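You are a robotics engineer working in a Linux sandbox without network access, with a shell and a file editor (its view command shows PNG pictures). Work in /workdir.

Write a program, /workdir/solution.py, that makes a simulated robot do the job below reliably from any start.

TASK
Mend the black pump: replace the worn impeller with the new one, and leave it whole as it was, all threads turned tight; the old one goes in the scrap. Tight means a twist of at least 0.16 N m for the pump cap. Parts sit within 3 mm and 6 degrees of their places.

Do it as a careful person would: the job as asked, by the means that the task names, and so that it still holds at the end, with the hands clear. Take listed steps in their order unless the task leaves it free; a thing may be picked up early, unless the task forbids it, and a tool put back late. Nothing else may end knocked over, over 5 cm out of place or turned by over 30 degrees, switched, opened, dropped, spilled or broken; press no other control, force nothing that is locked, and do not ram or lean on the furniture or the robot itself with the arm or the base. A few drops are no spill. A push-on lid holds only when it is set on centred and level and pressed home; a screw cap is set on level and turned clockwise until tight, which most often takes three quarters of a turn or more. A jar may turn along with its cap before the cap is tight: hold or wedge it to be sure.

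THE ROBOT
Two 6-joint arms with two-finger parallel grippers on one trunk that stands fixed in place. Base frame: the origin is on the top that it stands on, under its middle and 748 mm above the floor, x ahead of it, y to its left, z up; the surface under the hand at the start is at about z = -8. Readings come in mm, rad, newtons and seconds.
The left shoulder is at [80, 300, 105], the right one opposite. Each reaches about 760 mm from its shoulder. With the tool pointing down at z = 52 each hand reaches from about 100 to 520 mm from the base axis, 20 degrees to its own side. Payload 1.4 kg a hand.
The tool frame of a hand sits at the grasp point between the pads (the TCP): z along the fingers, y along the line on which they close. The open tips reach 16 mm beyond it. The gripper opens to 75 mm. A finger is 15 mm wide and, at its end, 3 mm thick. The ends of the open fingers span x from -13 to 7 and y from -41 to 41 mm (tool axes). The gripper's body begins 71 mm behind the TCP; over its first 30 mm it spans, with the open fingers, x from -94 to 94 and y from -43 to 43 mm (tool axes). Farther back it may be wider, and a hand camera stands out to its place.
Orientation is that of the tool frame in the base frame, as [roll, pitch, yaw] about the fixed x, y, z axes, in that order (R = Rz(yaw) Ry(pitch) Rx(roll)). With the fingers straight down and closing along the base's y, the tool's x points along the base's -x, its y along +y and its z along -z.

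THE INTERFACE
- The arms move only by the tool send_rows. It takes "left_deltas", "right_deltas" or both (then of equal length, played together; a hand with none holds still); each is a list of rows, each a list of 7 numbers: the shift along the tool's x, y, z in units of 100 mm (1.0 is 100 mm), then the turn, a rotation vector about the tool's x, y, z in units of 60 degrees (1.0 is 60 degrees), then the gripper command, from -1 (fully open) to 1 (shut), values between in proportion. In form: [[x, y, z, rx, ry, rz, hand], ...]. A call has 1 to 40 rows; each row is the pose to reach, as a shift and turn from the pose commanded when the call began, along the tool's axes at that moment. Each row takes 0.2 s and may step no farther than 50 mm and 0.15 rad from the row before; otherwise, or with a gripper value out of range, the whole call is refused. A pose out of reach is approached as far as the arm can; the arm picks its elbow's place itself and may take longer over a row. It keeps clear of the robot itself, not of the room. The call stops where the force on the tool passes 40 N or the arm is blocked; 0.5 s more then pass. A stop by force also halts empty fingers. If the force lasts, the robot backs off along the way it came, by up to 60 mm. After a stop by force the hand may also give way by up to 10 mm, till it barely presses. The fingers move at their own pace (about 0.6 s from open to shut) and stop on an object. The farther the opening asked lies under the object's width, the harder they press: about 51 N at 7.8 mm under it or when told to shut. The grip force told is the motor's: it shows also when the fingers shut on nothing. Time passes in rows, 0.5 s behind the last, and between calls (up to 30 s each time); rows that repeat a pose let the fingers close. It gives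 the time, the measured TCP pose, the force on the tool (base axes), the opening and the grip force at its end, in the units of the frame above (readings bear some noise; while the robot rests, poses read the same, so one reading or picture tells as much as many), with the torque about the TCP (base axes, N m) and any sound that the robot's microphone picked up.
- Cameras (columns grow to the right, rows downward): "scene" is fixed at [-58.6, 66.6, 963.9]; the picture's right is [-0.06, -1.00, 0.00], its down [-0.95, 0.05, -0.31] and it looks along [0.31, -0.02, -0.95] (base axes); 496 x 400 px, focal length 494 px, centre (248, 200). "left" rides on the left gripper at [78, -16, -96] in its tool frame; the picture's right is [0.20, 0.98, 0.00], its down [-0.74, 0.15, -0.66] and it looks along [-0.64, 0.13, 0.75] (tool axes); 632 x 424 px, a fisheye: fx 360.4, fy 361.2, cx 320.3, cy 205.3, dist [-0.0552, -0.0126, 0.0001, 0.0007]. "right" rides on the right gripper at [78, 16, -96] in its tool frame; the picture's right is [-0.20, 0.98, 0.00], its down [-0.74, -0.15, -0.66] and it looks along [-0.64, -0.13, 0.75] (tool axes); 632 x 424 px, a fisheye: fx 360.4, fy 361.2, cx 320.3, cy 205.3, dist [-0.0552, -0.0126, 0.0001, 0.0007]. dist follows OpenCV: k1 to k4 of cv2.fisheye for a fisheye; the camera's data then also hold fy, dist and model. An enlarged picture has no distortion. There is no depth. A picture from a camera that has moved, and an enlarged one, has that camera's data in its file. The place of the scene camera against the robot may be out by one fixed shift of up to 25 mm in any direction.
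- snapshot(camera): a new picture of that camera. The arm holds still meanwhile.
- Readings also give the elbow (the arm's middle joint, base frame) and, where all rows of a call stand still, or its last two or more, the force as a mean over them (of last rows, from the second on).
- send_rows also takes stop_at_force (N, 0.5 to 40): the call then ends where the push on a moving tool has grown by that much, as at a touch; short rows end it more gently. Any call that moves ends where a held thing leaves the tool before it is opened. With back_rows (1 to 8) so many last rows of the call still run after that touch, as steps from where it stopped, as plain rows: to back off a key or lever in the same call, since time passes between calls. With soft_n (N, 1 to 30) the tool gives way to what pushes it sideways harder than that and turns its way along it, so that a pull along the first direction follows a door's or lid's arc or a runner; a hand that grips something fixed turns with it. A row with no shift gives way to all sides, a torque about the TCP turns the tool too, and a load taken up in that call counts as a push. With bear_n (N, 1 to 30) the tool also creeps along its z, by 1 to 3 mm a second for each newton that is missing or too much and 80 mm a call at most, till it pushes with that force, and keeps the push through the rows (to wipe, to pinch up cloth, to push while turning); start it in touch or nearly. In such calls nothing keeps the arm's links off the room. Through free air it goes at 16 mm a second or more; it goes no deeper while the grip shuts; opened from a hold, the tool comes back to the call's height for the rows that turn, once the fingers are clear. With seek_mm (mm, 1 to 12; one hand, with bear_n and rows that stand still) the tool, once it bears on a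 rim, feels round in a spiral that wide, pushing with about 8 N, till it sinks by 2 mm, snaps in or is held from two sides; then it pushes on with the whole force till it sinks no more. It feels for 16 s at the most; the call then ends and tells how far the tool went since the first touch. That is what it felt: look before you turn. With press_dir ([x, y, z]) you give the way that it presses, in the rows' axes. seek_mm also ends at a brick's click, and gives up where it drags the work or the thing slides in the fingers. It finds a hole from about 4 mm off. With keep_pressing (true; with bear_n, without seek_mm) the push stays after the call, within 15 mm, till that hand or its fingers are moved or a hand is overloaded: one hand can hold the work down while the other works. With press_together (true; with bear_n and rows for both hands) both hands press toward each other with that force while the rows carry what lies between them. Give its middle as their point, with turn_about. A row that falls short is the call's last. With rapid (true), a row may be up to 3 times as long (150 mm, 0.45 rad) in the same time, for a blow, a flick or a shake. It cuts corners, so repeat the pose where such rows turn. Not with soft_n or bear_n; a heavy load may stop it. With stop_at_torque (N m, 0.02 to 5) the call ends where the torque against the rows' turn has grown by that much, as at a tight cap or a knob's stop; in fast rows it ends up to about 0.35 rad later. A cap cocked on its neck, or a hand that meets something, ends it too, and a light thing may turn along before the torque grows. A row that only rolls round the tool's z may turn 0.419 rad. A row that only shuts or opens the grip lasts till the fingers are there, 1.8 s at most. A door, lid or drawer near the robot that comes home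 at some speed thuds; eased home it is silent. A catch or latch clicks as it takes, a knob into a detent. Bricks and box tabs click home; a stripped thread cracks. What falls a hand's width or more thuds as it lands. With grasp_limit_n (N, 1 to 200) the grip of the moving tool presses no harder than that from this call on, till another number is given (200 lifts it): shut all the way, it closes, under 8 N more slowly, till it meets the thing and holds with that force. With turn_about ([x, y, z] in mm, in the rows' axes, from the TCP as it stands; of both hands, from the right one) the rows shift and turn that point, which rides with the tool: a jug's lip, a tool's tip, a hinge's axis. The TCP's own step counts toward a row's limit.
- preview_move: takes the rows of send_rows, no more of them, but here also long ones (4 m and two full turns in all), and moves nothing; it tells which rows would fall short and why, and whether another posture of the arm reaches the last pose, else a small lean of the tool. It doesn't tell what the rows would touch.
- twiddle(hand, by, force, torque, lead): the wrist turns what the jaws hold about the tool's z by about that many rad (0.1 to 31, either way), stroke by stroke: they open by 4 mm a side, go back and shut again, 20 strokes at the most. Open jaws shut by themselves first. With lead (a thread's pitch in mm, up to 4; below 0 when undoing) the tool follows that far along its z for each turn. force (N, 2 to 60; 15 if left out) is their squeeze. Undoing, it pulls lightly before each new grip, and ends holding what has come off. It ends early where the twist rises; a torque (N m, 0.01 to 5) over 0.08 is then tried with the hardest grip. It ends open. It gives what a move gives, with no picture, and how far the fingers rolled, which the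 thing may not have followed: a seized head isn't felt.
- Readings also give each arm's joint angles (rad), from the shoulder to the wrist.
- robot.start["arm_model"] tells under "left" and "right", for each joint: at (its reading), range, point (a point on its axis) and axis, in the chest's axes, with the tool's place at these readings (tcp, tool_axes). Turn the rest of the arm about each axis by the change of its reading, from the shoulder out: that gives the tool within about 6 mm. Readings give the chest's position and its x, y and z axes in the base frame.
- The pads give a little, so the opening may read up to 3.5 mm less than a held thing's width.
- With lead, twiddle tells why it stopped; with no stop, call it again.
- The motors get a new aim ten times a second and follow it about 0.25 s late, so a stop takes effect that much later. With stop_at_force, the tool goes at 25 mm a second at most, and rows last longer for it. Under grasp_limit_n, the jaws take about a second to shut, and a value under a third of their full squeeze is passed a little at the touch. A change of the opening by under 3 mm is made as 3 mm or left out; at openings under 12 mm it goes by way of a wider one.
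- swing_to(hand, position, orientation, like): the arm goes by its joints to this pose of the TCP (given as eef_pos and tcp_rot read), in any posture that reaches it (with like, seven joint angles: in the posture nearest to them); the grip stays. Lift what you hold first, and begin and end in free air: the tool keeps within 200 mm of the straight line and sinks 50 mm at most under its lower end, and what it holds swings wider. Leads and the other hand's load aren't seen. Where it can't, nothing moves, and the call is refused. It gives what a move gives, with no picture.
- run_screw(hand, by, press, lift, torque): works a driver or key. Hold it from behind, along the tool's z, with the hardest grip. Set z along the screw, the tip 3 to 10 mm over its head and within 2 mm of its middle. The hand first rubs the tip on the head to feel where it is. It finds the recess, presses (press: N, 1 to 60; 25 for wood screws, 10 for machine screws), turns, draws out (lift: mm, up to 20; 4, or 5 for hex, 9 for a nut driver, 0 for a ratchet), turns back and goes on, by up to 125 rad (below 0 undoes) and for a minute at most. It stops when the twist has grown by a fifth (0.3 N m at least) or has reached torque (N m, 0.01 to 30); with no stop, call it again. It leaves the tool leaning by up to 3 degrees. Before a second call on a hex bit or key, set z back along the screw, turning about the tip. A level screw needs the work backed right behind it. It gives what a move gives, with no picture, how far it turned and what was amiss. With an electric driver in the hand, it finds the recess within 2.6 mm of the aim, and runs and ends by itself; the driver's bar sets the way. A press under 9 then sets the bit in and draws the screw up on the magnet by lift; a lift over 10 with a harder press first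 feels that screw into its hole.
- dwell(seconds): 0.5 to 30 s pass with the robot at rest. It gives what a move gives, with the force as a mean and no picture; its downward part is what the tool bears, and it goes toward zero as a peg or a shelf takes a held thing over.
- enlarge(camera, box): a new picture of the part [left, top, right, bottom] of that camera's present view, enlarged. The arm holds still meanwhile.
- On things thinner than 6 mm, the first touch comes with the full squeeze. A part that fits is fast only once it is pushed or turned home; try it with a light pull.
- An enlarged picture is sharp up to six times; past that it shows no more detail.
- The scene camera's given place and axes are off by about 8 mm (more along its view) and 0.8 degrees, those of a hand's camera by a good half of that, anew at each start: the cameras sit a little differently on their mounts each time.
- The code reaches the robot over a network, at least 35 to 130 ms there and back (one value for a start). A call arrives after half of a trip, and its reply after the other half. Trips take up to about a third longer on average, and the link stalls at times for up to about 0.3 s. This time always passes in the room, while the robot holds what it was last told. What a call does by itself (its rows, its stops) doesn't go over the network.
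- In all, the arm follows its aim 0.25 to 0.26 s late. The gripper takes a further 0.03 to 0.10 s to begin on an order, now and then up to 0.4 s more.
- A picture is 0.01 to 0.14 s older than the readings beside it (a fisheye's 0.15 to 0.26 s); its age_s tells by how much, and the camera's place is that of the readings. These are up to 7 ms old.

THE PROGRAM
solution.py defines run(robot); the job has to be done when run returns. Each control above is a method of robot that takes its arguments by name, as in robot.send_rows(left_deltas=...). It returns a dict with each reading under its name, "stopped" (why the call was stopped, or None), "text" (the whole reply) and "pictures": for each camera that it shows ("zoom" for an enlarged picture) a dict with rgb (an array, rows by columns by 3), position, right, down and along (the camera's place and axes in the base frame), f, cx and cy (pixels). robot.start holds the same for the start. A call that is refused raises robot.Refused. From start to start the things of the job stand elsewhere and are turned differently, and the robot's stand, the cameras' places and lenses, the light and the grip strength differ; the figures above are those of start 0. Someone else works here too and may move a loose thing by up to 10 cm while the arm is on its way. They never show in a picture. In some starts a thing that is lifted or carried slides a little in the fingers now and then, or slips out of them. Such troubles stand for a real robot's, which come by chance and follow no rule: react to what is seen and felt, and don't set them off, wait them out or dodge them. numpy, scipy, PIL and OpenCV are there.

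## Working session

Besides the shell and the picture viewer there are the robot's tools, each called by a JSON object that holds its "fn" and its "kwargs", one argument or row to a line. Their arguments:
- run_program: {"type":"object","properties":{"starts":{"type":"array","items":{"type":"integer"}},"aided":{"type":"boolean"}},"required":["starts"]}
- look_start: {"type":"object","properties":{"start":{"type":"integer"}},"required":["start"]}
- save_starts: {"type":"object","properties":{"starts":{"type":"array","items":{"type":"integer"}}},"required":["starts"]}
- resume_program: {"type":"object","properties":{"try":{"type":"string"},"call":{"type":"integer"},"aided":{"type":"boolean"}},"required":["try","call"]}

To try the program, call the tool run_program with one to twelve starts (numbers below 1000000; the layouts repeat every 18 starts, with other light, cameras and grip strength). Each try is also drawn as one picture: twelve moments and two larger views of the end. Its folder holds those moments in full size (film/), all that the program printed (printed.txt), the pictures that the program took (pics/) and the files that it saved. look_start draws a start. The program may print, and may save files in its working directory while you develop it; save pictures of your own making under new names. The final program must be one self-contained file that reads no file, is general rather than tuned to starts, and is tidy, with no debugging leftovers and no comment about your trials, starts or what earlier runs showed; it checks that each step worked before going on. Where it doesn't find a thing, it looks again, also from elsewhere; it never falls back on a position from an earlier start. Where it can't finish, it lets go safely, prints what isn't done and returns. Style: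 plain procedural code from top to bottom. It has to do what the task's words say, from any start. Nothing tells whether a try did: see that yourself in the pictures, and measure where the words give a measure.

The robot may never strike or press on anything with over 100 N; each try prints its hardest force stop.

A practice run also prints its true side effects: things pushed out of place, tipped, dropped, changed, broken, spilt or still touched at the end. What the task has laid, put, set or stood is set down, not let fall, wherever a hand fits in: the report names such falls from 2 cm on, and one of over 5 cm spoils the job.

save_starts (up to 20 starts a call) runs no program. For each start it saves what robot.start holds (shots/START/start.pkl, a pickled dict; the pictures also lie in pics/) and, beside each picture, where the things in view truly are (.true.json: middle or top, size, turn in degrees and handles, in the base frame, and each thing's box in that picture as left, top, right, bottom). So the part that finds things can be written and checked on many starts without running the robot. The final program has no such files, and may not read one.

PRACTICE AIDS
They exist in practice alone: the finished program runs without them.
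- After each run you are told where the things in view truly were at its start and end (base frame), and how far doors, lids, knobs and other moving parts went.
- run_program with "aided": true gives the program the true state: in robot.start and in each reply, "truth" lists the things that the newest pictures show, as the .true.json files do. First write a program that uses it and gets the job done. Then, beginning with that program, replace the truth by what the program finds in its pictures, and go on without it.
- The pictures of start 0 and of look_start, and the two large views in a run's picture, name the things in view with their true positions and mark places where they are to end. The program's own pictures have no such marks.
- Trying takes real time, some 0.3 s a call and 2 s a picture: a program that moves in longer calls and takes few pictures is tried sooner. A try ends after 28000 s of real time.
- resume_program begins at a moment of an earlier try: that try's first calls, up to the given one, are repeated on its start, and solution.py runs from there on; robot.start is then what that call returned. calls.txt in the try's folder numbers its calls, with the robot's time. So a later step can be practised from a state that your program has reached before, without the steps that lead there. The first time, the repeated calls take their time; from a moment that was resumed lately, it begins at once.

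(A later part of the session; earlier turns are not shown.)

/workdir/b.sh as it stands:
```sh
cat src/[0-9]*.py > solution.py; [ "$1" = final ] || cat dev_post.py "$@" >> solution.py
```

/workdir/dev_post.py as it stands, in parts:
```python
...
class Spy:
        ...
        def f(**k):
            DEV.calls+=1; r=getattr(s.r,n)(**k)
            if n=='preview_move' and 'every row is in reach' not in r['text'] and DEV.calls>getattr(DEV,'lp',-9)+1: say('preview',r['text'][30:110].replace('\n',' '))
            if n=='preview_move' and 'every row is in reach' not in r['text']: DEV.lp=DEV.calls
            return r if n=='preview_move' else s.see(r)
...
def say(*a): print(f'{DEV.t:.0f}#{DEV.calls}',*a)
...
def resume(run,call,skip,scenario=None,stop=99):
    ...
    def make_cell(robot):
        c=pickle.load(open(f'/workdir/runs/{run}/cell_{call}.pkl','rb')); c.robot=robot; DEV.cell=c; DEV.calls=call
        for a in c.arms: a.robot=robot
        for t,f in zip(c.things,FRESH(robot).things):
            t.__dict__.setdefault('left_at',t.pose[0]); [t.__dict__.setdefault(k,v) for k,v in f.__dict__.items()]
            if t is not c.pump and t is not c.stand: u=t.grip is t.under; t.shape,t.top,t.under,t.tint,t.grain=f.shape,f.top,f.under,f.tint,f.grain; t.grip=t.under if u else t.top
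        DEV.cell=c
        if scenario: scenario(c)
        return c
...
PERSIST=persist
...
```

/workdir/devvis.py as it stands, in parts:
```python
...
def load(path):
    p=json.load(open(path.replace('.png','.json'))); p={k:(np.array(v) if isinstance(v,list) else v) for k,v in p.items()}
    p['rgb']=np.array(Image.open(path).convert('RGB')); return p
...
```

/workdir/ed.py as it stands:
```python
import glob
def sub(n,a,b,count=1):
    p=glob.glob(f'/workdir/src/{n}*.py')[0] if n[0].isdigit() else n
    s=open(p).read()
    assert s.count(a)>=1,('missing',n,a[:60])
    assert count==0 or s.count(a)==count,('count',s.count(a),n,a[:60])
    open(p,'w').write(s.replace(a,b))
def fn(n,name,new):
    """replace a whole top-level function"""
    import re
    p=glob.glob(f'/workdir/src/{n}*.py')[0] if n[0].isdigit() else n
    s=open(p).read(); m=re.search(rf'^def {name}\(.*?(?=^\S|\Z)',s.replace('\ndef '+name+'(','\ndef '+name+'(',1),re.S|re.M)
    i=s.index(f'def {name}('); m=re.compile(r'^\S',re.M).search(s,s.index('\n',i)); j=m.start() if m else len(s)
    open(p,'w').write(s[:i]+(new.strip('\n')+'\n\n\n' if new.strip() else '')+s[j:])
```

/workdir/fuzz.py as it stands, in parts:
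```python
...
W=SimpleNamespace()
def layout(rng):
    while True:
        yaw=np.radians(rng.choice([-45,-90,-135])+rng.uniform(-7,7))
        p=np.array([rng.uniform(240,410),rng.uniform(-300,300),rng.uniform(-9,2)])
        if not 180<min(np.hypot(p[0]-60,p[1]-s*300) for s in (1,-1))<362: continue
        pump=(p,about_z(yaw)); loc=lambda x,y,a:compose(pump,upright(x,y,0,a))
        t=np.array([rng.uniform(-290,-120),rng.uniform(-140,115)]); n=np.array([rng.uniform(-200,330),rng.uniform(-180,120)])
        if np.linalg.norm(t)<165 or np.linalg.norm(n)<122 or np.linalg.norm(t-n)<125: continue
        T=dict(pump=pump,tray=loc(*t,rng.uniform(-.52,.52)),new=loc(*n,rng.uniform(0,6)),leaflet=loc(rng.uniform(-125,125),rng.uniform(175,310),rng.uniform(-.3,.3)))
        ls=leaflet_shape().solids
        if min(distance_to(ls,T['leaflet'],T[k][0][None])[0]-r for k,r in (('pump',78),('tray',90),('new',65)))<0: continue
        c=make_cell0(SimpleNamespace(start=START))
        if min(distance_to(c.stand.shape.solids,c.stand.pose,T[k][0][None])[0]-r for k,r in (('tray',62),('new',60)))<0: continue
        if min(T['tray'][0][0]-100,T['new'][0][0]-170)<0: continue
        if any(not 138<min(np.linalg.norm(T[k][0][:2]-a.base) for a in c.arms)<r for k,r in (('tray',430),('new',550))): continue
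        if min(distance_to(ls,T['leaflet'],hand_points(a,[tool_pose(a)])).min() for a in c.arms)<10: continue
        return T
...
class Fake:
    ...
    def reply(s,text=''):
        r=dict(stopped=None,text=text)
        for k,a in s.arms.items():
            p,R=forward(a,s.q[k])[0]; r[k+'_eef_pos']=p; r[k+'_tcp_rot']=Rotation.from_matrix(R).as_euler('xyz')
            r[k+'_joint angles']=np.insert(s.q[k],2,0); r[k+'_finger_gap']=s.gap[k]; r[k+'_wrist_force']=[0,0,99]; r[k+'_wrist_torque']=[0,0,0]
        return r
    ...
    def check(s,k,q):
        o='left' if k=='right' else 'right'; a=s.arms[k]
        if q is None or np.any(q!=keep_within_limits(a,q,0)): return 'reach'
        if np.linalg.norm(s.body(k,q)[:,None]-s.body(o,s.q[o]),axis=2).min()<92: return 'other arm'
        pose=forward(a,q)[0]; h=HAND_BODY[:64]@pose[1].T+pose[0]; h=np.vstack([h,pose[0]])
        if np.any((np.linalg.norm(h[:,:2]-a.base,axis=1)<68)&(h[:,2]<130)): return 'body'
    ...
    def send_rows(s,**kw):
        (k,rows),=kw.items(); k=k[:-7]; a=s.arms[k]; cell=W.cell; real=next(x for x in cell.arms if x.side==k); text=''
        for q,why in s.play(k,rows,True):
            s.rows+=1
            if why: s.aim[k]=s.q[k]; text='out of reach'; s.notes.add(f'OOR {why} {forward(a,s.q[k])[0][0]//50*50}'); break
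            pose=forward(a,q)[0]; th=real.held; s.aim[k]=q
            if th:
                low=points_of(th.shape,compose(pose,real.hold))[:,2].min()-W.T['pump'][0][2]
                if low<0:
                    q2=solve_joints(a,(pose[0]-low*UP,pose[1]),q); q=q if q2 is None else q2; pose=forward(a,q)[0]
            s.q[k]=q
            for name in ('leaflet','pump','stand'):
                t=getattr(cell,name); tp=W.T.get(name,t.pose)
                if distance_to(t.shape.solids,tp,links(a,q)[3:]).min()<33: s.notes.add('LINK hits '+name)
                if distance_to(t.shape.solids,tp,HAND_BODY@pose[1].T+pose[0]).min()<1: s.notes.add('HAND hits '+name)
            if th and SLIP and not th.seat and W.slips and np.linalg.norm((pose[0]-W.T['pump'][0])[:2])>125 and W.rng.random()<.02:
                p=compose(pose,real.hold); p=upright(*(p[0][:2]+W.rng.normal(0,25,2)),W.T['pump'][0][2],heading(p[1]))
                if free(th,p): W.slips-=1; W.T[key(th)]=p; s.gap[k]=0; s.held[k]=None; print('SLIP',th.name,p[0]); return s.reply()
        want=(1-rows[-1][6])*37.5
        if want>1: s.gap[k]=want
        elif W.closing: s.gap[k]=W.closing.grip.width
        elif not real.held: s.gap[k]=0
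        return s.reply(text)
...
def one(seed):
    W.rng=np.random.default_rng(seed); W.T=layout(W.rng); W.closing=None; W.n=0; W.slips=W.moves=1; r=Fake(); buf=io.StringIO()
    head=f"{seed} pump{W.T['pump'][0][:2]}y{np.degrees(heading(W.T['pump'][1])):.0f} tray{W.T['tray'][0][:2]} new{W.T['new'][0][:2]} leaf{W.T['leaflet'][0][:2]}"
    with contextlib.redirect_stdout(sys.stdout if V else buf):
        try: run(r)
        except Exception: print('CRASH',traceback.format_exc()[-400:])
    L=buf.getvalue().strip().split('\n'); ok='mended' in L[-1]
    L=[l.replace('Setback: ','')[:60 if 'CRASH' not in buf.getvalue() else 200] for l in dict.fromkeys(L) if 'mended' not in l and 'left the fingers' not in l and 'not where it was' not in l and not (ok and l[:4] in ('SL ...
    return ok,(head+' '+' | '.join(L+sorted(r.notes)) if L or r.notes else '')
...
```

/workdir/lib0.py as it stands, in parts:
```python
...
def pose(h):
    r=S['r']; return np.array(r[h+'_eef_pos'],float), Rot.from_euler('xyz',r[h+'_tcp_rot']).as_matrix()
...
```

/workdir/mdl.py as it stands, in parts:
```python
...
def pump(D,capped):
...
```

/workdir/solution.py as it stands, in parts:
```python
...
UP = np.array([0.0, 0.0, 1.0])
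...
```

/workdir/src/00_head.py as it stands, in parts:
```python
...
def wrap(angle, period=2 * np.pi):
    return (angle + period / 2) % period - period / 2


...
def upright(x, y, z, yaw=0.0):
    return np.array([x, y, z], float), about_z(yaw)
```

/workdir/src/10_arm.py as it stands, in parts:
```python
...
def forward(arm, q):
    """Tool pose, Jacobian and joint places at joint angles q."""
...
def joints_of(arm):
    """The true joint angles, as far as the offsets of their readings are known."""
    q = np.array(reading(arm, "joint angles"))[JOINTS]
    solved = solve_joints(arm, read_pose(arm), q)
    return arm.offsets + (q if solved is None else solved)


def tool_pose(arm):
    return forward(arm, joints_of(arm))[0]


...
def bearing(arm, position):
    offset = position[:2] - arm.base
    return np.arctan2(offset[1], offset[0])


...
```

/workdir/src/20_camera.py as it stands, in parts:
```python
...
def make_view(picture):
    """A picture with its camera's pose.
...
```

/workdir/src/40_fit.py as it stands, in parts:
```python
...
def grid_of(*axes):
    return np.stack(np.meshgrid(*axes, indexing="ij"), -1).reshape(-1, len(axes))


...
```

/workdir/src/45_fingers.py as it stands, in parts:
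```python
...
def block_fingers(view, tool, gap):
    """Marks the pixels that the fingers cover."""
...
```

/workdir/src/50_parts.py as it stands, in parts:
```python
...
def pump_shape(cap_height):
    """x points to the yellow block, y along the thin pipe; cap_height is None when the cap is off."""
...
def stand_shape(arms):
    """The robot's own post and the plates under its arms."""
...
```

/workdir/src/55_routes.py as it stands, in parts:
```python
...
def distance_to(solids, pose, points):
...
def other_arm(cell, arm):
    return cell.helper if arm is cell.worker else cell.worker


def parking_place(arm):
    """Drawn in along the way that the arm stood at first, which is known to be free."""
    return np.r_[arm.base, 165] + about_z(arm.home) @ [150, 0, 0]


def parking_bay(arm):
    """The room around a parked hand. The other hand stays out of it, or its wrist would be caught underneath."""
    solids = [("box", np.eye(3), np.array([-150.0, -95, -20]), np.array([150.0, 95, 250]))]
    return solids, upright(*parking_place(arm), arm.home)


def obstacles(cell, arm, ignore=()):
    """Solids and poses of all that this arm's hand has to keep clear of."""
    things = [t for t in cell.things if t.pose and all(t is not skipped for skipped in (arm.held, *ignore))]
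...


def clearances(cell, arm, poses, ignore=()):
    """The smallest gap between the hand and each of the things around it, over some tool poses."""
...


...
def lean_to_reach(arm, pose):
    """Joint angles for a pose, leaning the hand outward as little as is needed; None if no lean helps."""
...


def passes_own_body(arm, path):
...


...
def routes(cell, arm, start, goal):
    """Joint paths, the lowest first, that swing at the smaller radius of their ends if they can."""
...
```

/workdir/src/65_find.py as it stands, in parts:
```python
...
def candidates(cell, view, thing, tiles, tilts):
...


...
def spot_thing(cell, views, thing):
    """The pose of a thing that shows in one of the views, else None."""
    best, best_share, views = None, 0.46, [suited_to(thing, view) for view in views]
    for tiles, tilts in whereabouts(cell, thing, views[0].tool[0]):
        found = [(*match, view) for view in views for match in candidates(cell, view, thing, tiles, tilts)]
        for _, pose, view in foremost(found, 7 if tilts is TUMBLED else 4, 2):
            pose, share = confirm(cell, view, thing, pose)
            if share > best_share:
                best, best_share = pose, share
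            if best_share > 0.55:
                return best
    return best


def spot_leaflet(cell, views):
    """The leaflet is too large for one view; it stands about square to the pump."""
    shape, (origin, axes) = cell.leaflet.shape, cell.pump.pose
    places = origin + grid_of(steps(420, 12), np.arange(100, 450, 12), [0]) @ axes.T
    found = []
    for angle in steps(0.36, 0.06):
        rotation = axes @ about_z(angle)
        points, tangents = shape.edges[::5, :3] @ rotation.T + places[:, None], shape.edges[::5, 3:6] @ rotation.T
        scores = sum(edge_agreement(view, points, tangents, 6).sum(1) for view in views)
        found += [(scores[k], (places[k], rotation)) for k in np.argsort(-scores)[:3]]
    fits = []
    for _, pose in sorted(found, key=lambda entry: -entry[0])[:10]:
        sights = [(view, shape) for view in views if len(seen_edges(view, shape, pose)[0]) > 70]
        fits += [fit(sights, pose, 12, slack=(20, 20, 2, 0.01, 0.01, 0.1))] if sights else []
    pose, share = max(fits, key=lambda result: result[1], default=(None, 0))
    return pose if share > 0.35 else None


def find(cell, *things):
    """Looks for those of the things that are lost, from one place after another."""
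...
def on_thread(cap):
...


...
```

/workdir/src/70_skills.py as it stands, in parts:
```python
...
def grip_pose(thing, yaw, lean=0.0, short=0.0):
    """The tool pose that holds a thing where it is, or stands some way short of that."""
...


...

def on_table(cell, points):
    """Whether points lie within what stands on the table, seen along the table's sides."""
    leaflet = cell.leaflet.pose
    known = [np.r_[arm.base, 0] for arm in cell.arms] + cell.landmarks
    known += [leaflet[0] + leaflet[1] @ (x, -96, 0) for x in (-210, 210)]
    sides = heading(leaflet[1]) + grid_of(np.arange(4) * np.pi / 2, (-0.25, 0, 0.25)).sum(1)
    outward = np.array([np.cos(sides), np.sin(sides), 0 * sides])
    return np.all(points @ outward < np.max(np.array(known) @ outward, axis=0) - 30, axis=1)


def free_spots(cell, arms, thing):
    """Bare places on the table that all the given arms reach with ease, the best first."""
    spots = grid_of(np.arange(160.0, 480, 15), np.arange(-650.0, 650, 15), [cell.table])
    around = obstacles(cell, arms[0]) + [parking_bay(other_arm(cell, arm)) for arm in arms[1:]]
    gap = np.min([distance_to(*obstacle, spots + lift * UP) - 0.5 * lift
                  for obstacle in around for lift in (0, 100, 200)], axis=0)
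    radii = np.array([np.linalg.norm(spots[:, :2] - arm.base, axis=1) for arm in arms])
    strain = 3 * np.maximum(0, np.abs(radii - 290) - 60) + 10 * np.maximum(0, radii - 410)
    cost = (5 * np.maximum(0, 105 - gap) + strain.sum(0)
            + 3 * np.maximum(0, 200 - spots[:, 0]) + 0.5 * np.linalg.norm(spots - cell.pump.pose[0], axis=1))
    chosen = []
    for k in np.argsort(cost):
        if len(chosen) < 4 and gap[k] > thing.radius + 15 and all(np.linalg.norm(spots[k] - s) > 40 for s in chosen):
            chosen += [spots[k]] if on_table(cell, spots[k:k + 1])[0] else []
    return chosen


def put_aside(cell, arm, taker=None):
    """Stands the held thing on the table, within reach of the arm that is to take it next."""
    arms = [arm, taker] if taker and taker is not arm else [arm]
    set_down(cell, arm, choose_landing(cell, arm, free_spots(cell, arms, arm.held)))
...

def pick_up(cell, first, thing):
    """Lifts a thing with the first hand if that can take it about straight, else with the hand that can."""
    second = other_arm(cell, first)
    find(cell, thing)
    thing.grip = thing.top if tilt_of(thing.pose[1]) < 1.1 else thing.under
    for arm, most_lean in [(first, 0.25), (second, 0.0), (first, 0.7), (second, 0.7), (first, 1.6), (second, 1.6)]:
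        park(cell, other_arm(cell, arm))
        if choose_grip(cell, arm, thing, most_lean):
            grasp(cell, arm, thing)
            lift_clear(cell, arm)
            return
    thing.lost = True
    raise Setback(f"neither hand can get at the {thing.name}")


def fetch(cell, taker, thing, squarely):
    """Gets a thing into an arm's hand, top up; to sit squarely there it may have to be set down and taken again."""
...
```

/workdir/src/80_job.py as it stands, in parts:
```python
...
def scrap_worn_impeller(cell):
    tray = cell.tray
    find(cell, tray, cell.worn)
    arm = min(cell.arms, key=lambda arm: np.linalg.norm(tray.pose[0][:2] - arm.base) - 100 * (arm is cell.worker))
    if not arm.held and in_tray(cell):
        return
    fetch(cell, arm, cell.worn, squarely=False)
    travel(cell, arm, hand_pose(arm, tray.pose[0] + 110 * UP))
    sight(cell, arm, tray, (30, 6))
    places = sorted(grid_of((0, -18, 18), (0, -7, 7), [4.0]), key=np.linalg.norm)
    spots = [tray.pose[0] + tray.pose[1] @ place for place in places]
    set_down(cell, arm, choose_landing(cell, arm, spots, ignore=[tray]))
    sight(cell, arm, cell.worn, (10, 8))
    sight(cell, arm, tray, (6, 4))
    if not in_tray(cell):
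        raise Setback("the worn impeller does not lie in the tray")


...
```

```bash
cd /workdir && cat > /tmp/d.py <<'EOF'
import sys; seed=int(sys.argv[1]); sys.argv=['x','0','0']+sys.argv[2:]
src=open('/workdir/fuzz.py').read().split("if __name__=='__main__'")[0]; exec(src)
_cg=choose_grip
def choose_grip(cell,arm,th,m=1.6):
    r=_cg(cell,arm,th,m)
    if r and m!=1.6: sys.stderr.write(f'grip {arm.side} {th.name} {th.pose[0]} roll {wrap(r[0]-bearing(arm,th.pose[0])):.2f} lean {r[1]:.2f} {clearances(cell,arm,[grip_pose(th,*r)])}\n')
    return r
_tr=travel
def travel(cell,arm,pose):
    try: _tr(cell,arm,pose)
    except Setback as e:
        s,g=joints_of(arm),lean_to_reach(arm,pose)
        sys.stderr.write(f'{e} {sys._getframe(1).f_code.co_name} {tool_pose(arm)[0]} {pose[0]} ends {clearances(cell,arm,[forward(arm,q)[0] for q in (s,g)])} {[arm.robot.check(arm.side,q) for q in (s,g)]}\n')
        for p in list(routes(cell,arm,s,g))[:5]: sys.stderr.write(f'  {clearances(cell,arm,[forward(arm,q)[0] for q in p])} {passes_own_body(arm,p)}\n')
        os._exit(0)
_fs=free_spots
def free_spots(cell,arms,th):
    r=_fs(cell,arms,th); sys.stderr.write(f'spots {th.name} {len(arms)} {[s[:2].tolist() for s in r]}\n')
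    if not r: os._exit(0)
    return r
print(one(seed))
EOF
for s in 8 46 32 101 59; do python3 /tmp/d.py $s 2>&1 | uniq | grep -v "grip left [sw]" | head -11 | cut -c1-200; echo; done
```

```text
spots cap 1 [[220.0, -5.0], [205.0, 40.0], [190.0, 85.0], [190.0, 130.0]]
spots strainer 1 [[205.0, 115.0], [205.0, 160.0], [205.0, 205.0], [415.0, 280.0]]
grip left new impeller [ 295. -148.   -1.] roll -2.00 lean 0.00 [134. 167. 167. 403.  94. 218. 455.   3.  54.   4.]
no clear way for the left arm grasp [326. 365.  68.] [ 296. -148.   82.] ends [171. 121. 150.  45. 117. 213.  32.  45.  63.   8.] [None, 'other arm']
  [ 59. 111.  10.  36.  36.  50.  32.  45.  63.   8.] False
  [ 59. 123.  21.  58.  51.  67.  47.  45.  63.   8.] False
  [ 59. 129.  45.  64.  83. 101.  53.  45.  63.   8.] False
  [ 59. 127.  73.  61. 112. 131.  50.  45.  63.   8.] False
  [ 58. 131. 103.  65. 117. 160.  56.  45.  63.   8.] False

spots cap 1 [[400.0, 205.0], [430.0, 175.0], [250.0, 235.0], [430.0, 235.0]]
spots strainer 1 [[190.0, -35.0], [265.0, 235.0], [220.0, 235.0], [205.0, 190.0]]
grip left new impeller [ 238. -134.    1.] roll 1.25 lean 0.00 [ 94. 107. 114. 371. 273.  64. 418.   3.  72.  20.]
no clear way for the left arm grasp [333. 345.  71.] [ 237. -134.   85.] ends [123. 132. 134.  50. 106.  91.  32.  45.  81.  24.] [None, 'other arm']
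  [ 30. 132.   0.  35.  46.  65.  32.  45.  81.  24.] False
  [ 30. 132.   4.  61.  62.  80.  47.  45.  81.  24.] False
  [ 30. 132.  39.  67.  90.  91.  53.  45.  81.  24.] False
  [ 30. 132.  69.  68. 115.  91.  55.  45.  81.  24.] False
  [ 28. 132.  99.  73. 118.  91.  62.  45.  81.  24.] False

spots cap 1 [[340.0, 220.0], [235.0, 220.0], [190.0, 205.0], [175.0, 160.0]]
spots strainer 1 [[190.0, -50.0], [205.0, 220.0], [190.0, 160.0], [160.0, 115.0]]
grip right new impeller [ 362. -177.    1.] roll 0.00 lean 0.00 [177.  30. 154. 411. 308. 146. 464.   0. 375. 309.]
spots new impeller 2 []

spots cap 1 [[205.0, 25.0], [280.0, -230.0], [355.0, -230.0], [235.0, -245.0]]
grip right strainer [326. -77.  63.] roll 0.00 lean 0.00 [203.  84.   0. 172. 117.   6.  16. 202. 246. 185.]
spots strainer 1 [[280.0, -230.0], [355.0, -230.0], [235.0, -245.0], [190.0, -110.0]]
grip right worn impeller [326. -77.  37.] roll 0.00 lean 0.00 [194.  75.   0. 155. 111. 128.   4. 186. 246. 185.]
spots worn impeller 2 []

spots cap 1 [[355.0, 160.0], [370.0, 205.0], [355.0, 115.0]]
spots strainer 1 []
```

```bash
cd /workdir && python3 - <<'EOF'
exec(open('ed.py').read())
sub('55','''def parking_place(arm):''','''def arm_for(cell, thing, favourite):
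    """The favourite arm, unless a thing lies well over on the other one's side."""
    return min(cell.arms, key=lambda arm: np.linalg.norm(thing.pose[0][:2] - arm.base) - 140 * (arm is favourite))


def parking_place(arm):''')
sub('80','arm = min(cell.arms, key=lambda arm: np.linalg.norm(tray.pose[0][:2] - arm.base) - 100 * (arm is cell.worker))','arm = arm_for(cell, tray, cell.worker)')
sub('70','''def pick_up(cell, first, thing):
    """Lifts a thing with the first hand if that can take it about straight, else with the hand that can."""
    second = other_arm(cell, first)
    find(cell, thing)
''','''def pick_up(cell, favourite, thing):
    """Lifts a thing with the favourite hand if that can take it about straight, else with the hand that can."""
    find(cell, thing)
    first = arm_for(cell, thing, favourite)
    second = other_arm(cell, first)
''')
fn('70','free_spots','''
def free_spots(cell, arms, thing):
    """Bare places on the table that all the given arms reach with ease, the best first.

    The strip between the arms is kept for things that pass from one to the other.
    """
    spots = grid_of(np.arange(160.0, 480, 15), np.arange(-645.0, 650, 15), [cell.table])
    around = obstacles(cell, arms[0]) + [parking_bay(other_arm(cell, arm)) for arm in arms[1:]]
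    gap = np.min([distance_to(*obstacle, spots + lift * UP) - 0.5 * lift
                  for obstacle in around for lift in (0, 100, 200)], axis=0)
    radii = np.array([np.linalg.norm(spots[:, :2] - arm.base, axis=1) for arm in arms])
    strain = 3 * np.maximum(0, np.abs(radii - 290) - 60) + 10 * np.maximum(0, radii - 410)
    cost = (5 * np.maximum(0, 105 - gap) + strain.sum(0) + 300 * (len(arms) == 1) * (np.abs(spots[:, 1]) < 110)
            + 3 * np.maximum(0, 200 - spots[:, 0]) + 0.5 * np.linalg.norm(spots - cell.pump.pose[0], axis=1))
    chosen = []
    for k in np.argsort(cost):
        if len(chosen) < 4 and gap[k] > thing.radius + 15 and all(np.linalg.norm(spots[k] - s) > 40 for s in chosen):
            chosen += [spots[k]] if on_table(cell, spots[k:k + 1])[0] else []
    return chosen
''')
sub('fuzz.py',"def layout(rng):\n","""def real_layout(k):
    import layouts; d=layouts.L[k]; z=d['scrap tray']['top'][2]-4; f=lambda n,y=None:upright(*d[n]['centre'][:2],z,np.radians(d[n]['yaw'] if y is None else y))
    return dict(pump=f('pump cap',layouts.PY[k]),tray=f('scrap'),new=f('new impeller'),leaflet=f('leaflet'))
def layout(rng):
""")
sub('fuzz.py',"W.T=layout(W.rng);","W.T=layout(W.rng) if seed<1800 else real_layout(seed%18);")
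EOF
time N=30 python3 fuzz.py 0 120; python3 fuzz.py 1800 1818
```

```text
FAIL 59 pump[241.  20.]y-95 tray[219. 206.] new[ 257. -187.] leaf[538.  23.] the left hand finds nowhere to set the strainer down | Not done: take the strainer out; put the worn impeller in th
119 of 120
ok   1808 pump[281. 121.]y-128 tray[441. 334.] new[242. -56.] leaf[529. -59.] HAND hits leaflet
18 of 18
real	6m50.081s
user	13m24.987s
sys	0m0.544s
```

```bash
cd /workdir && python3 - <<'EOF'
exec(open('ed.py').read())
sub('fuzz.py',"s.notes.add('HAND hits '+name)","s.notes.add(f'HAND hits {name} {k} {pose[0]//25*25} known={not t.lost} in '+[f.name for f in traceback.extract_stack()][-4])")
EOF
python3 fuzz.py 1808 1809; (N=25 timeout 570 python3 fuzz.py 1818 1926 -s)
```

```text
ok   1808 pump[281. 121.]y-128 tray[441. 334.] new[242. -56.] leaf[529. -59.] HAND hits leaflet right [ 350. -300.  125.] known=False in travel | HAND hits leaflet right [ 375. -300.  100.] known=False in travel | HAND hits leaflet right [ 375. -300.  125.] known=False in travel
1 of 1
FAIL 1823 pump[ 351. -176.]y-47 tray[125. -84.] new[ 494. -201.] leaf[579.  -8.] SLIP cap [ 276. -327.   -7.] | MOVED cap [ 354. -318.   -7.] | the right arm has fallen short of its goal | Not done: take the cap off; take the strainer out; put the w
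FAIL 1922 pump[ 292. -264.]y-51 tray[ 154. -161.] new[ 388. -382.] leaf[ 488. -126.] SLIP new impeller [ 372. -370.   -8.] | the right arm has fallen short of its goal | Not done: fit the new impeller; put the strainer back; screw
ok   1818 pump[287.  86.]y-95 tray[191. 251.] new[ 253. -163.] leaf[571.  74.] no clear way for the left arm | HAND hits stand left [ 50.  50. 125.] known=True in follow_poses | HAND hits stand left [ 50.  75. 125.] known=True in follow_poses | HAND hits stand left [ 75.  25. 125.] known=True in back_off | LINK hits stand | OOR reach
ok   1820 pump[ 298. -185.]y-46 tray[ 112. -120.] new[234. -67.] leaf[583. -73.] OOR reach [ 350. -400.  150.]
ok   1826 pump[281. 121.]y-128 tray[441. 334.] new[242. -56.] leaf[529. -59.] HAND hits leaflet right [ 350. -300.  125.] known=False in travel | HAND hits leaflet right [ 375. -300.  100.] known=False in travel | HAND hits leaflet right [ 375. -300.  125.] known=False in travel
ok   1827 pump[338. 151.]y-133 tray[447. 389.] new[188. -35.] leaf[510.   4.] no clear way for the left arm | OOR reach [300. 150. 150.]
ok   1832 pump[ 292. -264.]y-51 tray[ 154. -161.] new[ 388. -382.] leaf[ 488. -126.] no clear way for the right arm | OOR reach [ 200. -400.  150.]
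ok   1833 pump[ 381. -206.]y-42 tray[ 106. -101.] new[ 508. -269.] leaf[619. -28.] no clear way for the right arm | OOR reach [ 200. -350.  150.]
ok   1834 pump[ 318. -154.]y-84 tray[369. 121.] new[417. -55.] leaf[601. -63.] no clear way for the right arm | OOR reach [200.   0. 100.]
ok   1837 pump[285.  82.]y-96 tray[316. 327.] new[ 366. -184.] leaf[543. 134.] the right arm has fallen short of its goal | no clear way for the right arm | OOR reach [ 150. -400.  150.]
ok   1840 pump[ 343. -224.]y-51 tray[266.  51.] new[ 236. -372.] leaf[613. -97.] the new impeller will not sit well in the fingers
ok   1841 pump[ 351. -176.]y-47 tray[125. -84.] new[ 494. -201.] leaf[579.  -8.] no clear way for the right arm | OOR reach [ 250. -400.  150.]
106 of 108
```

```bash
cd /workdir && python3 - <<'EOF'
exec(open('ed.py').read())
sub('fuzz.py',"print('SLIP',th.name,p[0]); return s.reply()","print('SLIP',th.name,p[0]); s.aim[k]=s.q[k]; return dict(s.reply(),stopped='slip')")
sub('fuzz.py',"pose[0]).min()<1: s.notes","pose[0]).min()<1 and s.rows>25: s.notes")
EOF
grep -h -A1 STOP runs/06[14]_*/dev.txt | head -4; (N=25 timeout 570 python3 fuzz.py 1818 1926 -s)
```

```text
384#275 STOP the held thing left the tool
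Setback: the cap has left the fingers
108 of 108
```

```bash
cd /workdir && cp -r src bak/src_077 && sh b.sh && (N=25 nohup python3 fuzz.py 120 420 bak/src_077 -s > /tmp/fz.txt 2>&1 &)
```

```text
(no output)
```

{"fn": "run_program", "kwargs": {
  "starts": [139,142,520,144,145,147,507,137,138,508,126,127],
  "aided": true
}}

```text
start 139: the program ran to its end; ended at 1215 s after 721 calls; force stops 0; side effects: none; picture: runs/077_start139/film.png
truly, at the start (base frame, mm): new impeller middle [225.0, -121.0, 3.0], turned 110.0 degrees; pump cap middle [298.0, 73.0, 86.0], turned 128.0 degrees; scrap tray top [263.0, 357.0, -5.0], turned -77.0 degrees; leaflet middle [516.0, 184.0, 124.0], turned -105.0 degrees; scrap middle [263.0, 357.0, 4.0], turned -77.0 degrees
truly, at the end (base frame, mm): pump cap middle [298.0, 73.0, 85.0], turned -95.0 degrees; worn impeller middle [262.0, 357.0, 7.0], turned -43.0 degrees; scrap tray top [263.0, 357.0, -5.0], turned -77.0 degrees; scrap middle [263.0, 357.0, 4.0], turned -77.0 degrees; leaflet middle [516.0, 184.0, 124.0], turned -105.0 degrees
The pump is mended. [1989s cpu 136, 3 pecks, 81 pics]

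start 142: the simulator could not run this start; take another

start 520: the program ran to its end; ended at 1347 s after 867 calls; force stops 0; side effects: none; picture: runs/077_start520/film.png
truly, at the start (base frame, mm): new impeller middle [417.0, -55.0, 11.0], turned -175.0 degrees; pump cap middle [318.0, -154.0, 93.0], turned -83.0 degrees; scrap tray top [369.0, 121.0, 3.0], turned -95.0 degrees; scrap middle [369.0, 121.0, 12.0], turned -95.0 degrees; leaflet middle [601.0, -63.0, 132.0], turned -82.0 degrees
truly, at the end (base frame, mm): pump cap middle [318.0, -154.0, 93.0], turned -83.0 degrees; worn impeller middle [371.0, 117.0, 15.0], turned -12.0 degrees; scrap tray top [369.0, 121.0, 3.0], turned -95.0 degrees; scrap middle [369.0, 121.0, 12.0], turned -95.0 degrees
884#522 MOVED coin strainer [423.0, -262.0, 9.0] [371.0, -272.0, 9.0] 0 | 886#523 MOVED coin strainer [371.0, -272.0, 9.0] [351.0, -275.0, 9.0] 0 | Setback: the strainer is not where it was | The pump is mended. [2162s cpu 172, 3 pecks, 107 pics]

start 144: the program ran to its end; ended at 1127 s after 710 calls; force stops 0; side effects: none; picture: runs/077_start144/film.png
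truly, at the start (base frame, mm): new impeller middle [253.0, -163.0, 4.0], turned 133.0 degrees; pump cap middle [287.0, 86.0, 86.0], turned -56.0 degrees; scrap tray top [191.0, 251.0, -4.0], turned -117.0 degrees; scrap middle [191.0, 251.0, 5.0], turned -117.0 degrees; leaflet middle [571.0, 74.0, 125.0], turned -102.0 degrees
truly, at the end (base frame, mm): pump cap middle [287.0, 86.0, 86.0], turned -96.0 degrees; worn impeller middle [193.0, 249.0, 8.0], turned -58.0 degrees; scrap tray top [191.0, 251.0, -4.0], turned -117.0 degrees; scrap middle [191.0, 251.0, 5.0], turned -117.0 degrees; leaflet middle [571.0, 74.0, 125.0], turned -102.0 degrees
537#295 OOR row 3 (row 3: the arm would meet the robot's body; short by 4.0 mm and 0.017 rad | 538#296 OOR row 1 (row 1: the arm would meet the robot's body; short by 8.0 mm and 0.017 rad | The pump is mended. [1910s cpu 135, 3 pecks, 78 pics]

start 145: the program ran to its end; ended at 1118 s after 701 calls; force stops 0; side effects: none; picture: runs/077_start145/film.png
truly, at the start (base frame, mm): new impeller middle [366.0, -184.0, 11.0], turned -179.0 degrees; pump cap middle [285.0, 82.0, 94.0], turned 67.0 degrees; scrap tray top [316.0, 327.0, 3.0], turned -80.0 degrees; scrap middle [316.0, 327.0, 12.0], turned -80.0 degrees; leaflet middle [543.0, 134.0, 132.0], turned -88.0 degrees
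truly, at the end (base frame, mm): pump cap middle [285.0, 82.0, 93.0], turned -96.0 degrees; worn impeller middle [318.0, 326.0, 15.0], turned -44.0 degrees; scrap tray top [316.0, 327.0, 3.0], turned -80.0 degrees; scrap middle [316.0, 327.0, 12.0], turned -80.0 degrees; leaflet middle [543.0, 134.0, 132.0], turned -88.0 degrees
The pump is mended. [1934s cpu 130, 3 pecks, 77 pics]

start 147: the program ran to its end; ended at 1169 s after 722 calls; force stops 0; side effects: none; picture: runs/077_start147/film.png
truly, at the start (base frame, mm): new impeller middle [511.0, -306.0, 3.0], turned 14.0 degrees; pump cap middle [402.0, -195.0, 84.0], turned -40.0 degrees; scrap tray top [232.0, -121.0, -5.0], turned -22.0 degrees; scrap middle [232.0, -121.0, 3.0], turned -22.0 degrees; leaflet middle [476.0, -28.0, 124.0], turned -44.0 degrees
truly, at the end (base frame, mm): pump cap middle [402.0, -195.0, 84.0], turned -41.0 degrees; worn impeller middle [233.0, -119.0, 7.0], turned -14.0 degrees; scrap tray top [232.0, -121.0, -5.0], turned -22.0 degrees; scrap middle [232.0, -121.0, 3.0], turned -22.0 degrees; leaflet middle [476.0, -28.0, 124.0], turned -44.0 degrees
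Setback: the cap has slid in the fingers | The pump is mended. [2012s cpu 140, 3 pecks, 79 pics]

start 507: the simulator could not run this start; take another

start 137: the program ran to its end; ended at 1074 s after 684 calls; force stops 0; side effects: none; picture: runs/077_start137/film.png
truly, at the start (base frame, mm): new impeller middle [340.0, -76.0, 4.0], turned 152.0 degrees; pump cap middle [313.0, 73.0, 87.0], turned 123.0 degrees; scrap tray top [205.0, 211.0, -4.0], turned -101.0 degrees; scrap middle [205.0, 211.0, 5.0], turned -101.0 degrees; leaflet middle [590.0, -62.0, 125.0], turned -114.0 degrees
truly, at the end (base frame, mm): pump cap middle [313.0, 73.0, 86.0], turned -97.0 degrees; worn impeller middle [204.0, 212.0, 8.0], turned -86.0 degrees; scrap tray top [205.0, 211.0, -4.0], turned -101.0 degrees; scrap middle [205.0, 211.0, 5.0], turned -101.0 degrees; leaflet middle [590.0, -62.0, 125.0], turned -114.0 degrees
The pump is mended. [1903s cpu 135, 3 pecks, 75 pics]

start 138: the program ran to its end; ended at 1204 s after 731 calls; force stops 0; side effects: none; picture: runs/077_start138/film.png
truly, at the start (base frame, mm): new impeller middle [593.0, -420.0, 10.0], turned 141.0 degrees; pump cap middle [374.0, -180.0, 92.0], turned 52.0 degrees; scrap tray top [108.0, -85.0, 2.0], turned -50.0 degrees; leaflet middle [579.0, -33.0, 130.0], turned -32.0 degrees; scrap middle [108.0, -85.0, 10.0], turned -50.0 degrees
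truly, at the end (base frame, mm): pump cap middle [374.0, -180.0, 91.0], turned -49.0 degrees; worn impeller middle [108.0, -87.0, 14.0], turned 1.0 degrees; scrap tray top [108.0, -85.0, 2.0], turned -50.0 degrees; scrap middle [108.0, -85.0, 10.0], turned -50.0 degrees; leaflet middle [579.0, -33.0, 130.0], turned -32.0 degrees
The pump is mended. [2018s cpu 138, 3 pecks, 77 pics]

start 508: the program did not end by itself; ended at 76 s after 58 calls; force stops 0; side effects: none; picture: runs/077_start508/film.png
truly, at the start (base frame, mm): new impeller middle [236.0, -372.0, 3.0], turned -105.0 degrees; pump cap middle [343.0, -224.0, 85.0], turned 94.0 degrees; scrap tray top [266.0, 51.0, -5.0], turned -69.0 degrees; scrap middle [266.0, 51.0, 3.0], turned -69.0 degrees; leaflet middle [613.0, -97.0, 123.0], turned -53.0 degrees
truly, at the end (base frame, mm): new impeller middle [236.0, -372.0, 3.0], turned -105.0 degrees; pump cap middle [343.0, -224.0, 85.0], turned 94.0 degrees; scrap tray top [266.0, 51.0, -5.0], turned -69.0 degrees; scrap middle [266.0, 51.0, 3.0], turned -69.0 degrees; enamel mug middle [48.0, 680.0, 31.0], turned -10.0 degrees

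start 126: the program ran to its end; ended at 1219 s after 779 calls; force stops 0; side effects: none; picture: runs/077_start126/film.png
truly, at the start (base frame, mm): new impeller middle [253.0, -163.0, 4.0], turned 133.0 degrees; pump cap middle [287.0, 86.0, 86.0], turned -56.0 degrees; scrap tray top [191.0, 251.0, -4.0], turned -117.0 degrees; scrap middle [191.0, 251.0, 5.0], turned -117.0 degrees; leaflet middle [571.0, 74.0, 125.0], turned -102.0 degrees
truly, at the end (base frame, mm): coin strainer middle [288.0, 85.0, 73.0], turned -95.0 degrees; pump cap middle [287.0, 86.0, 86.0], turned -96.0 degrees; worn impeller middle [190.0, 253.0, 8.0], turned -57.0 degrees; scrap tray top [191.0, 251.0, -4.0], turned -117.0 degrees; scrap middle [191.0, 251.0, 5.0], turned -117.0 degrees; leaflet middle [571.0, 74.0, 125.0], turned -102.0 degrees
378#208 STOP the held thing left the tool | Setback: the cap has left the fingers | 635#357 OOR row 1 (row 1: the arm would meet the robot's body; short by 3.0 mm and 0.017 rad | 636#358 OOR row 1 (row 1: the arm would meet the robot's body; short by 7.0 mm and 0.017 rad | The pump is mended. [2051s cpu 159, 3 pecks, 87 pics]

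start 127: the simulator could not run this start; take another
```

```bash
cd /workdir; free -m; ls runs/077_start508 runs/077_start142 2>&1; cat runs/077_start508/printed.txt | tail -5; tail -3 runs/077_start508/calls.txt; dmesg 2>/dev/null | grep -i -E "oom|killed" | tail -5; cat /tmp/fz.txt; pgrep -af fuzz
```

```text
               total        used        free      shared  buff/cache   available
Mem:            3984         479        3199          13         548        3505
Swap:              0           0           0
runs/077_start142:
pics
printed.txt
solution.py

runs/077_start508:
calls.txt
film
film.png
pics
printed.txt
solution.py
56 74.8 s send_rows
57 76.0 s dwell
58 76.0 s enlarge
```

```bash
cd /workdir && cat > /tmp/mem.py <<'EOF'
import pickle,glob,resource,time,sys
exec(''.join(open(f).read() for f in sorted(glob.glob('/workdir/src/[0-9]*.py'))))
np.set_printoptions(precision=1,suppress=True)
rss=lambda:resource.getrusage(0).ru_maxrss//1024
print('base',rss())
L=pickle.load(open('/workdir/runs/077_start139/log.pkl','rb'))
c0=pickle.load(open(sorted(glob.glob('/workdir/runs/077_start139/cell_*.pkl'))[0],'rb'))
cell=make_cell(SimpleNamespace(start=pickle.load(open('/workdir/shots/504/start.pkl','rb'))))
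wide=[i for i,e in enumerate(L) if e['pic'].get('model')=='fisheye']; print(wide,rss())
def V(i):
    e=L[i]; v=make_view(dict(e['pic'],rgb=cv2.imdecode(e['pic']['png'],1))); v.pose=e['pose']; v.tool=e['tool']; v.others=[(cell.stand.shape,cell.stand.pose)]; block_fingers(v,v.tool,0); return v
def confirm(cell,view,thing,pose): print('  ',thing.name,pose[0]); return pose,0.9
t=time.process_time(); vs=[V(i) for i in wide[:7]]; print('views',rss())
spot_thing(cell,vs,cell.pump); print('pump',rss(),[len(v.fields) for v in vs],round(time.process_time()-t))
cell.pump.pose=c0.pump.pose; cell.table=c0.table; del vs
vs=[V(i) for i in wide[7:14]]
print(spot_leaflet(cell,vs)[0]); print('leaflet',rss(),round(time.process_time()-t))
for th in (cell.tray,cell.new): spot_thing(cell,vs,th); print(th.name,rss(),[len(v.fields) for v in vs],round(time.process_time()-t))
EOF
python3 /tmp/mem.py; cat /tmp/fz.txt
```

```text
base 96
[4, 5, 6, 7, 8, 9, 10, 18, 19, 20, 21, 22, 23, 24] 105
views 165
   pump [305.8  82.3 -15.7]
pump 347 [12, 12, 12, 12, 11, 11, 10] 19
[519.5 189.   -6. ]
leaflet 347 23
   scrap tray [259.6 359.2  -0.5]
scrap tray 347 [1, 1, 1, 1, 1, 1, 1] 24
   new impeller [390.1  14.5  -0.5]
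new impeller 347 [6, 6, 6, 6, 6, 6, 6] 33
```

```bash
cd /workdir && python3 - <<'EOF'
exec(open('ed.py').read())
sub('65','''        found = [(*match, view) for view in views for match in candidates(cell, view, thing, tiles, tilts)]
''','''        found = []
        for view in views:
            found += [(*match, view) for match in candidates(cell, view, thing, tiles, tilts)]
            view.fields.clear()
''')
EOF
python3 /tmp/mem.py; for i in $(seq 55); do pgrep -f fuzz.py >/dev/null || break; sleep 9; done; cat /tmp/fz.txt
```

```text
base 96
[4, 5, 6, 7, 8, 9, 10, 18, 19, 20, 21, 22, 23, 24] 105
views 165
   pump [305.8  82.3 -15.7]
pump 210 [0, 0, 0, 0, 0, 0, 0] 22
[519.5 189.   -6. ]
leaflet 210 26
   scrap tray [259.6 359.2  -0.5]
scrap tray 228 [1, 1, 1, 1, 1, 1, 1] 28
   new impeller [390.1  14.5  -0.5]
new impeller 228 [0, 0, 0, 0, 0, 0, 0] 38
FAIL 131 pump[252. 264.]y-133 tray[365. 454.] new[170. 429.] leaf[357.  50.] SLIP cap [202. 123.  -8.] | the left hand finds nowhere to set the strainer down | Not done: take the strainer out; put the worn impeller in th
FAIL 153 pump[271. -55.]y-91 tray[189. 121.] new[374.  90.] leaf[530. -95.] SLIP strainer [ 362. -193.   -7.] | the right hand finds nowhere to set the worn impeller down | Not done: put the worn impeller in the scrap; fit the new im
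FAIL 236 pump[248. -21.]y-90 tray[193. 134.] new[ 259. -174.] leaf[476.  87.] SLIP cap [ 159. -157.   -6.] | the right hand finds nowhere to set the worn impeller down | Not done: put the worn impeller in the scrap; fit the new im
FAIL 344 pump[ 294. -253.]y-42 tray[130. -80.] new[ 183. -369.] leaf[409. -50.] the right hand finds nowhere to set the cap down | Not done: take the cap off; take the strainer out; put the w
296 of 300
```

```bash
cd /workdir && python3 - <<'EOF'
exec(open('ed.py').read())
fn('70','free_spots','''
def free_spots(cell, arms, thing):
    """Bare places on the table that all the given arms reach with ease, the best first.

    The strip between the arms is kept for things that pass from one to the other.
    """
    spots = grid_of(np.arange(145.0, 480, 15), np.arange(-645.0, 650, 15), [cell.table])
    around = obstacles(cell, arms[0]) + [parking_bay(other_arm(cell, arm)) for arm in arms[1:]]
    gap = np.min([distance_to(*obstacle, spots + lift * UP) - 0.5 * lift
                  for obstacle in around for lift in (0, 100, 200)], axis=0)
    radii = np.array([np.linalg.norm(spots[:, :2] - arm.base, axis=1) for arm in arms])
    strain = 3 * np.maximum(0, np.abs(radii - 290) - 60) + 10 * np.maximum(0, radii - 410)
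    from_pump, amid = np.linalg.norm(spots - cell.pump.pose[0], axis=1), amid_things(cell, spots)
    in_strip = (np.abs(spots[:, 1]) < 110) & (len(arms) == 1)
    cost = (5 * np.maximum(0, 105 - gap) + strain.sum(0) + 3 * np.maximum(0, 200 - spots[:, 0])
            + 0.5 * from_pump + 300 * in_strip + 600 * ~amid)
    usable = (gap > thing.radius + 10) & (amid | (from_pump < 150))
    chosen = []
    for spot in spots[usable][np.argsort(cost[usable])]:
        if len(chosen) < 4 and all(np.linalg.norm(spot - other) > 40 for other in chosen):
            chosen.append(spot)
    return chosen
''')
sub('70','''def on_table(cell, points):
    """Whether points lie within what stands on the table, seen along the table's sides."""''','''def amid_things(cell, points):
    """Whether points lie within what stands on the table, seen along its sides, and so are sure to be on it."""''')
EOF
for s in 131 153 236 344; do python3 fuzz.py $s $((s+1)) -s; done; python3 fuzz.py 59 60; python3 fuzz.py 1800 1836 -s
```

```text
1 of 1
1 of 1
FAIL 236 pump[248. -21.]y-90 tray[193. 134.] new[ 259. -174.] leaf[476.  87.] SLIP strainer [ 200. -238.   -6.] | the right hand finds nowhere to set the worn impeller down | Not done: put the worn impeller in the scrap; fit the new im
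0 of 1
1 of 1
1 of 1
36 of 36
```

```bash
cd /workdir && cp -r src bak/src_078; ls x_*; for r in 048 055; do ls -d runs/${r}_*; for d in runs/${r}_*; do tail -8 $d/solution.py | cut -c1-260 | grep -v "L=text\|print(' | '\|dump()\|finally\|except Exc\|try: _run\|with context"; head -3 $d/calls.txt; done; done; grep -c . runs/048_*/dev.txt; grep -E "DROP|RECOV|take" runs/048_*/dev.txt | head -20
```

```text
x_139.py
x_cock.py
x_find.py
x_map.py
runs/048_start71
resume('046_start71',185,99,lambda c:drops(c,[(10,-45),(0,-25),(0,55),(-30,-55),(15,5),(40,-30)]),0)
1 0.1 s preview_move
2 4.1 s send_rows
3 5.1 s send_rows
runs/055_start64
_nf=NotFound
class NotFound(Exception): pass
def sc(c):
    def again(c): fetch(c,c.worn,True)
    say('RECOV',PERSIST(c,again))
resume('054_start64',505,99,sc,0)
1 0.1 s preview_move
2 3.8 s send_rows
3 4.8 s send_rows
148
245#189 DROP cap 10 -45 T[276, -467, 12]y-161t0
276#229 take right cap T[276, -467, 12]y-161t0
317#270 RECOVERED
322#274 DROP cap 0 -25 T[124, -500, 12]y154t0
356#318 take right cap T[124, -500, 12]y154t0
395#353 RECOVERED
402#357 DROP cap 0 55 T[443, -135, 12]y84t148
502#432 take right cap T[443, -135, 12]y84t148
546#464 take left cap T[264, 30, 269]y176t92
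606#505 take right cap T[220, -6, 12]y-67t0
647#540 RECOVERED
654#544 DROP cap -30 -55 T[113, -435, 12]y-128t180
689#588 take right cap T[113, -435, 12]y-128t180
806#675 take right cap T[113, -435, 12]y-128t180
910#758 take right cap T[113, -435, 12]y-128t180
1010#830 take right cap T[113, -435, 12]y-128t180
1131#938 take right cap T[113, -435, 12]y-128t180
1250#1030 take right cap T[113, -435, 12]y-128t180
1349#1102 take right cap T[113, -435, 12]y-128t180
```

```bash
cd /workdir && cat > x_t.py <<'EOF'
def sc(c):
    c.surveyed=c.pump.pose
    def again(c): fetch(c,c.worker,c.worn,True)
    say('RECOV',PERSIST(c,again)); say('RECOV scrap',PERSIST(c,scrap_worn_impeller))
resume('054_start64',505,99,sc,0); DEV.width=600
EOF
sh b.sh x_t.py; ls runs/054_start64/*.pkl runs/046_start71/*.pkl; grep -E "Setback" runs/048_*/dev.txt | sort | uniq -c
```

```text
runs/046_start71/cell_185.pkl
runs/046_start71/cell_217.pkl
runs/046_start71/cell_249.pkl
runs/046_start71/cell_294.pkl
runs/046_start71/cell_363.pkl
runs/046_start71/cell_416.pkl
runs/046_start71/log.pkl
runs/054_start64/cell_267.pkl
runs/054_start64/cell_345.pkl
runs/054_start64/cell_388.pkl
runs/054_start64/cell_407.pkl
runs/054_start64/cell_487.pkl
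runs/054_start64/cell_505.pkl
runs/054_start64/log.pkl
      1 Setback: no clear way for the right arm
      5 Setback: the cap is not where it was
      2 Setback: the fingers have missed the cap
```

{"fn": "resume_program", "kwargs": {
  "try": "054_start64",
  "call": 505,
  "aided": true
}}

```text
start 64: the program ran to its end; ended at 712 s after 6 calls; force stops 0; side effects: pump impeller worn was dropped, not set down; picture: runs/078_start64/film.png
truly, at the start (base frame, mm): new impeller middle [226.0, -76.0, 11.0], turned 131.0 degrees; pump cap middle [282.0, 118.0, 93.0], turned 8.0 degrees; scrap tray top [439.0, 244.0, 3.0], turned -161.0 degrees; scrap middle [439.0, 244.0, 11.0], turned -161.0 degrees; leaflet middle [513.0, -60.0, 131.0], turned -148.0 degrees
truly, at the end (base frame, mm): new impeller middle [226.0, -76.0, 11.0], turned 131.0 degrees; coin strainer middle [207.0, -7.0, 9.0], turned -157.0 degrees; pump cap middle [297.0, 341.0, 20.0], turned -171.0 degrees; worn impeller middle [438.0, 155.0, 12.0], turned -64.0 degrees; scrap tray top [439.0, 244.0, 3.0], turned -161.0 degrees; scrap middle [439.0, 244.0, 11.0], turned -161.0 degrees; leaflet middle [513.0, -60.0, 131.0], turned -148.0 degrees
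CRASH 63, in pick_up | ValueError: too many values to unpack (expected 3) [4s cpu 0, 0 pecks, 1 pics]
```

```bash
cd /workdir && cat runs/078_start64/dev.txt | tail -22; diff <(sed -n '/development helpers/,$p' runs/055_start64/solution.py) <(sed -n '/development helpers/,$p' solution.py) | cut -c1-200 | head -20
```

```text
CRASH 63, in pick_up
    find(cell, thing)
    ~~~~^^^^^^^^^^^^^
  File "solution.py", line 1292, in find
    views = panorama(cell, arm, position)
  File "solution.py", line 1964, in g
    r=f(*a,**k)
  File "solution.py", line 1093, in panorama
    blank_known(cell, views[-1])
    ~~~~~~~~~~~^^^^^^^^^^^^^^^^^
  File "solution.py", line 1077, in blank_known
    points = np.vstack([seen_edges(view, t.shape, t.pose, view.others)[0] for t in known])
                        ~~~~~~~~~~^^^^^^^^^^^^^^^^^^^^^^^^^^^^^^^^^^^^
  File "solution.py", line 522, in seen_edges
    points, tangents, weights = outline(shape, (view.pose[0] - pose[0]) @ pose[1])
                                ~~~~~~~^^^^^^^^^^^^^^^^^^^^^^^^^^^^^^^^^^^^^^^^^^^
  File "solution.py", line 497, in outline
    for centres, along, radius in shape.rods:
        ^^^^^^^^^^^^^^^^^^^^^^
ValueError: too many values to unpack (expected 3)

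97c97
<         def again(cell): fetch(cell,th,True); hover_over_pump(cell,cell.worker); rise(cell.worker,12)
---
>         def again(cell): fetch(cell,cell.worker,th,True); hover_over_pump(cell,cell.worker); rise(cell.worker,12,10)
112,113d111
< _nf=NotFound
< class NotFound(Exception): pass
115,117c113,116
<     def again(c): fetch(c,c.worn,True)
<     say('RECOV',PERSIST(c,again))
< resume('054_start64',505,99,sc,0)
---
>     c.surveyed=c.pump.pose
>     def again(c): fetch(c,c.worker,c.worn,True)
>     say('RECOV',PERSIST(c,again)); say('RECOV scrap',PERSIST(c,scrap_worn_impeller))
> resume('054_start64',505,99,sc,0); DEV.width=600
```

```bash
cd /workdir && python3 - <<'EOF'
exec(open('ed.py').read())
sub('dev_post.py',"        DEV.cell=c\n        if scenario","        DEV.cell=c; c.surveyed=c.pump.pose; c.stand.shape=stand_shape(c.arms); c.pump.shape=pump_shape(c.cap.seat[0][2] if on_thread(c.cap) else None)\n        if scenario")
EOF
sh b.sh x_t.py
```

```text
(no output)
```

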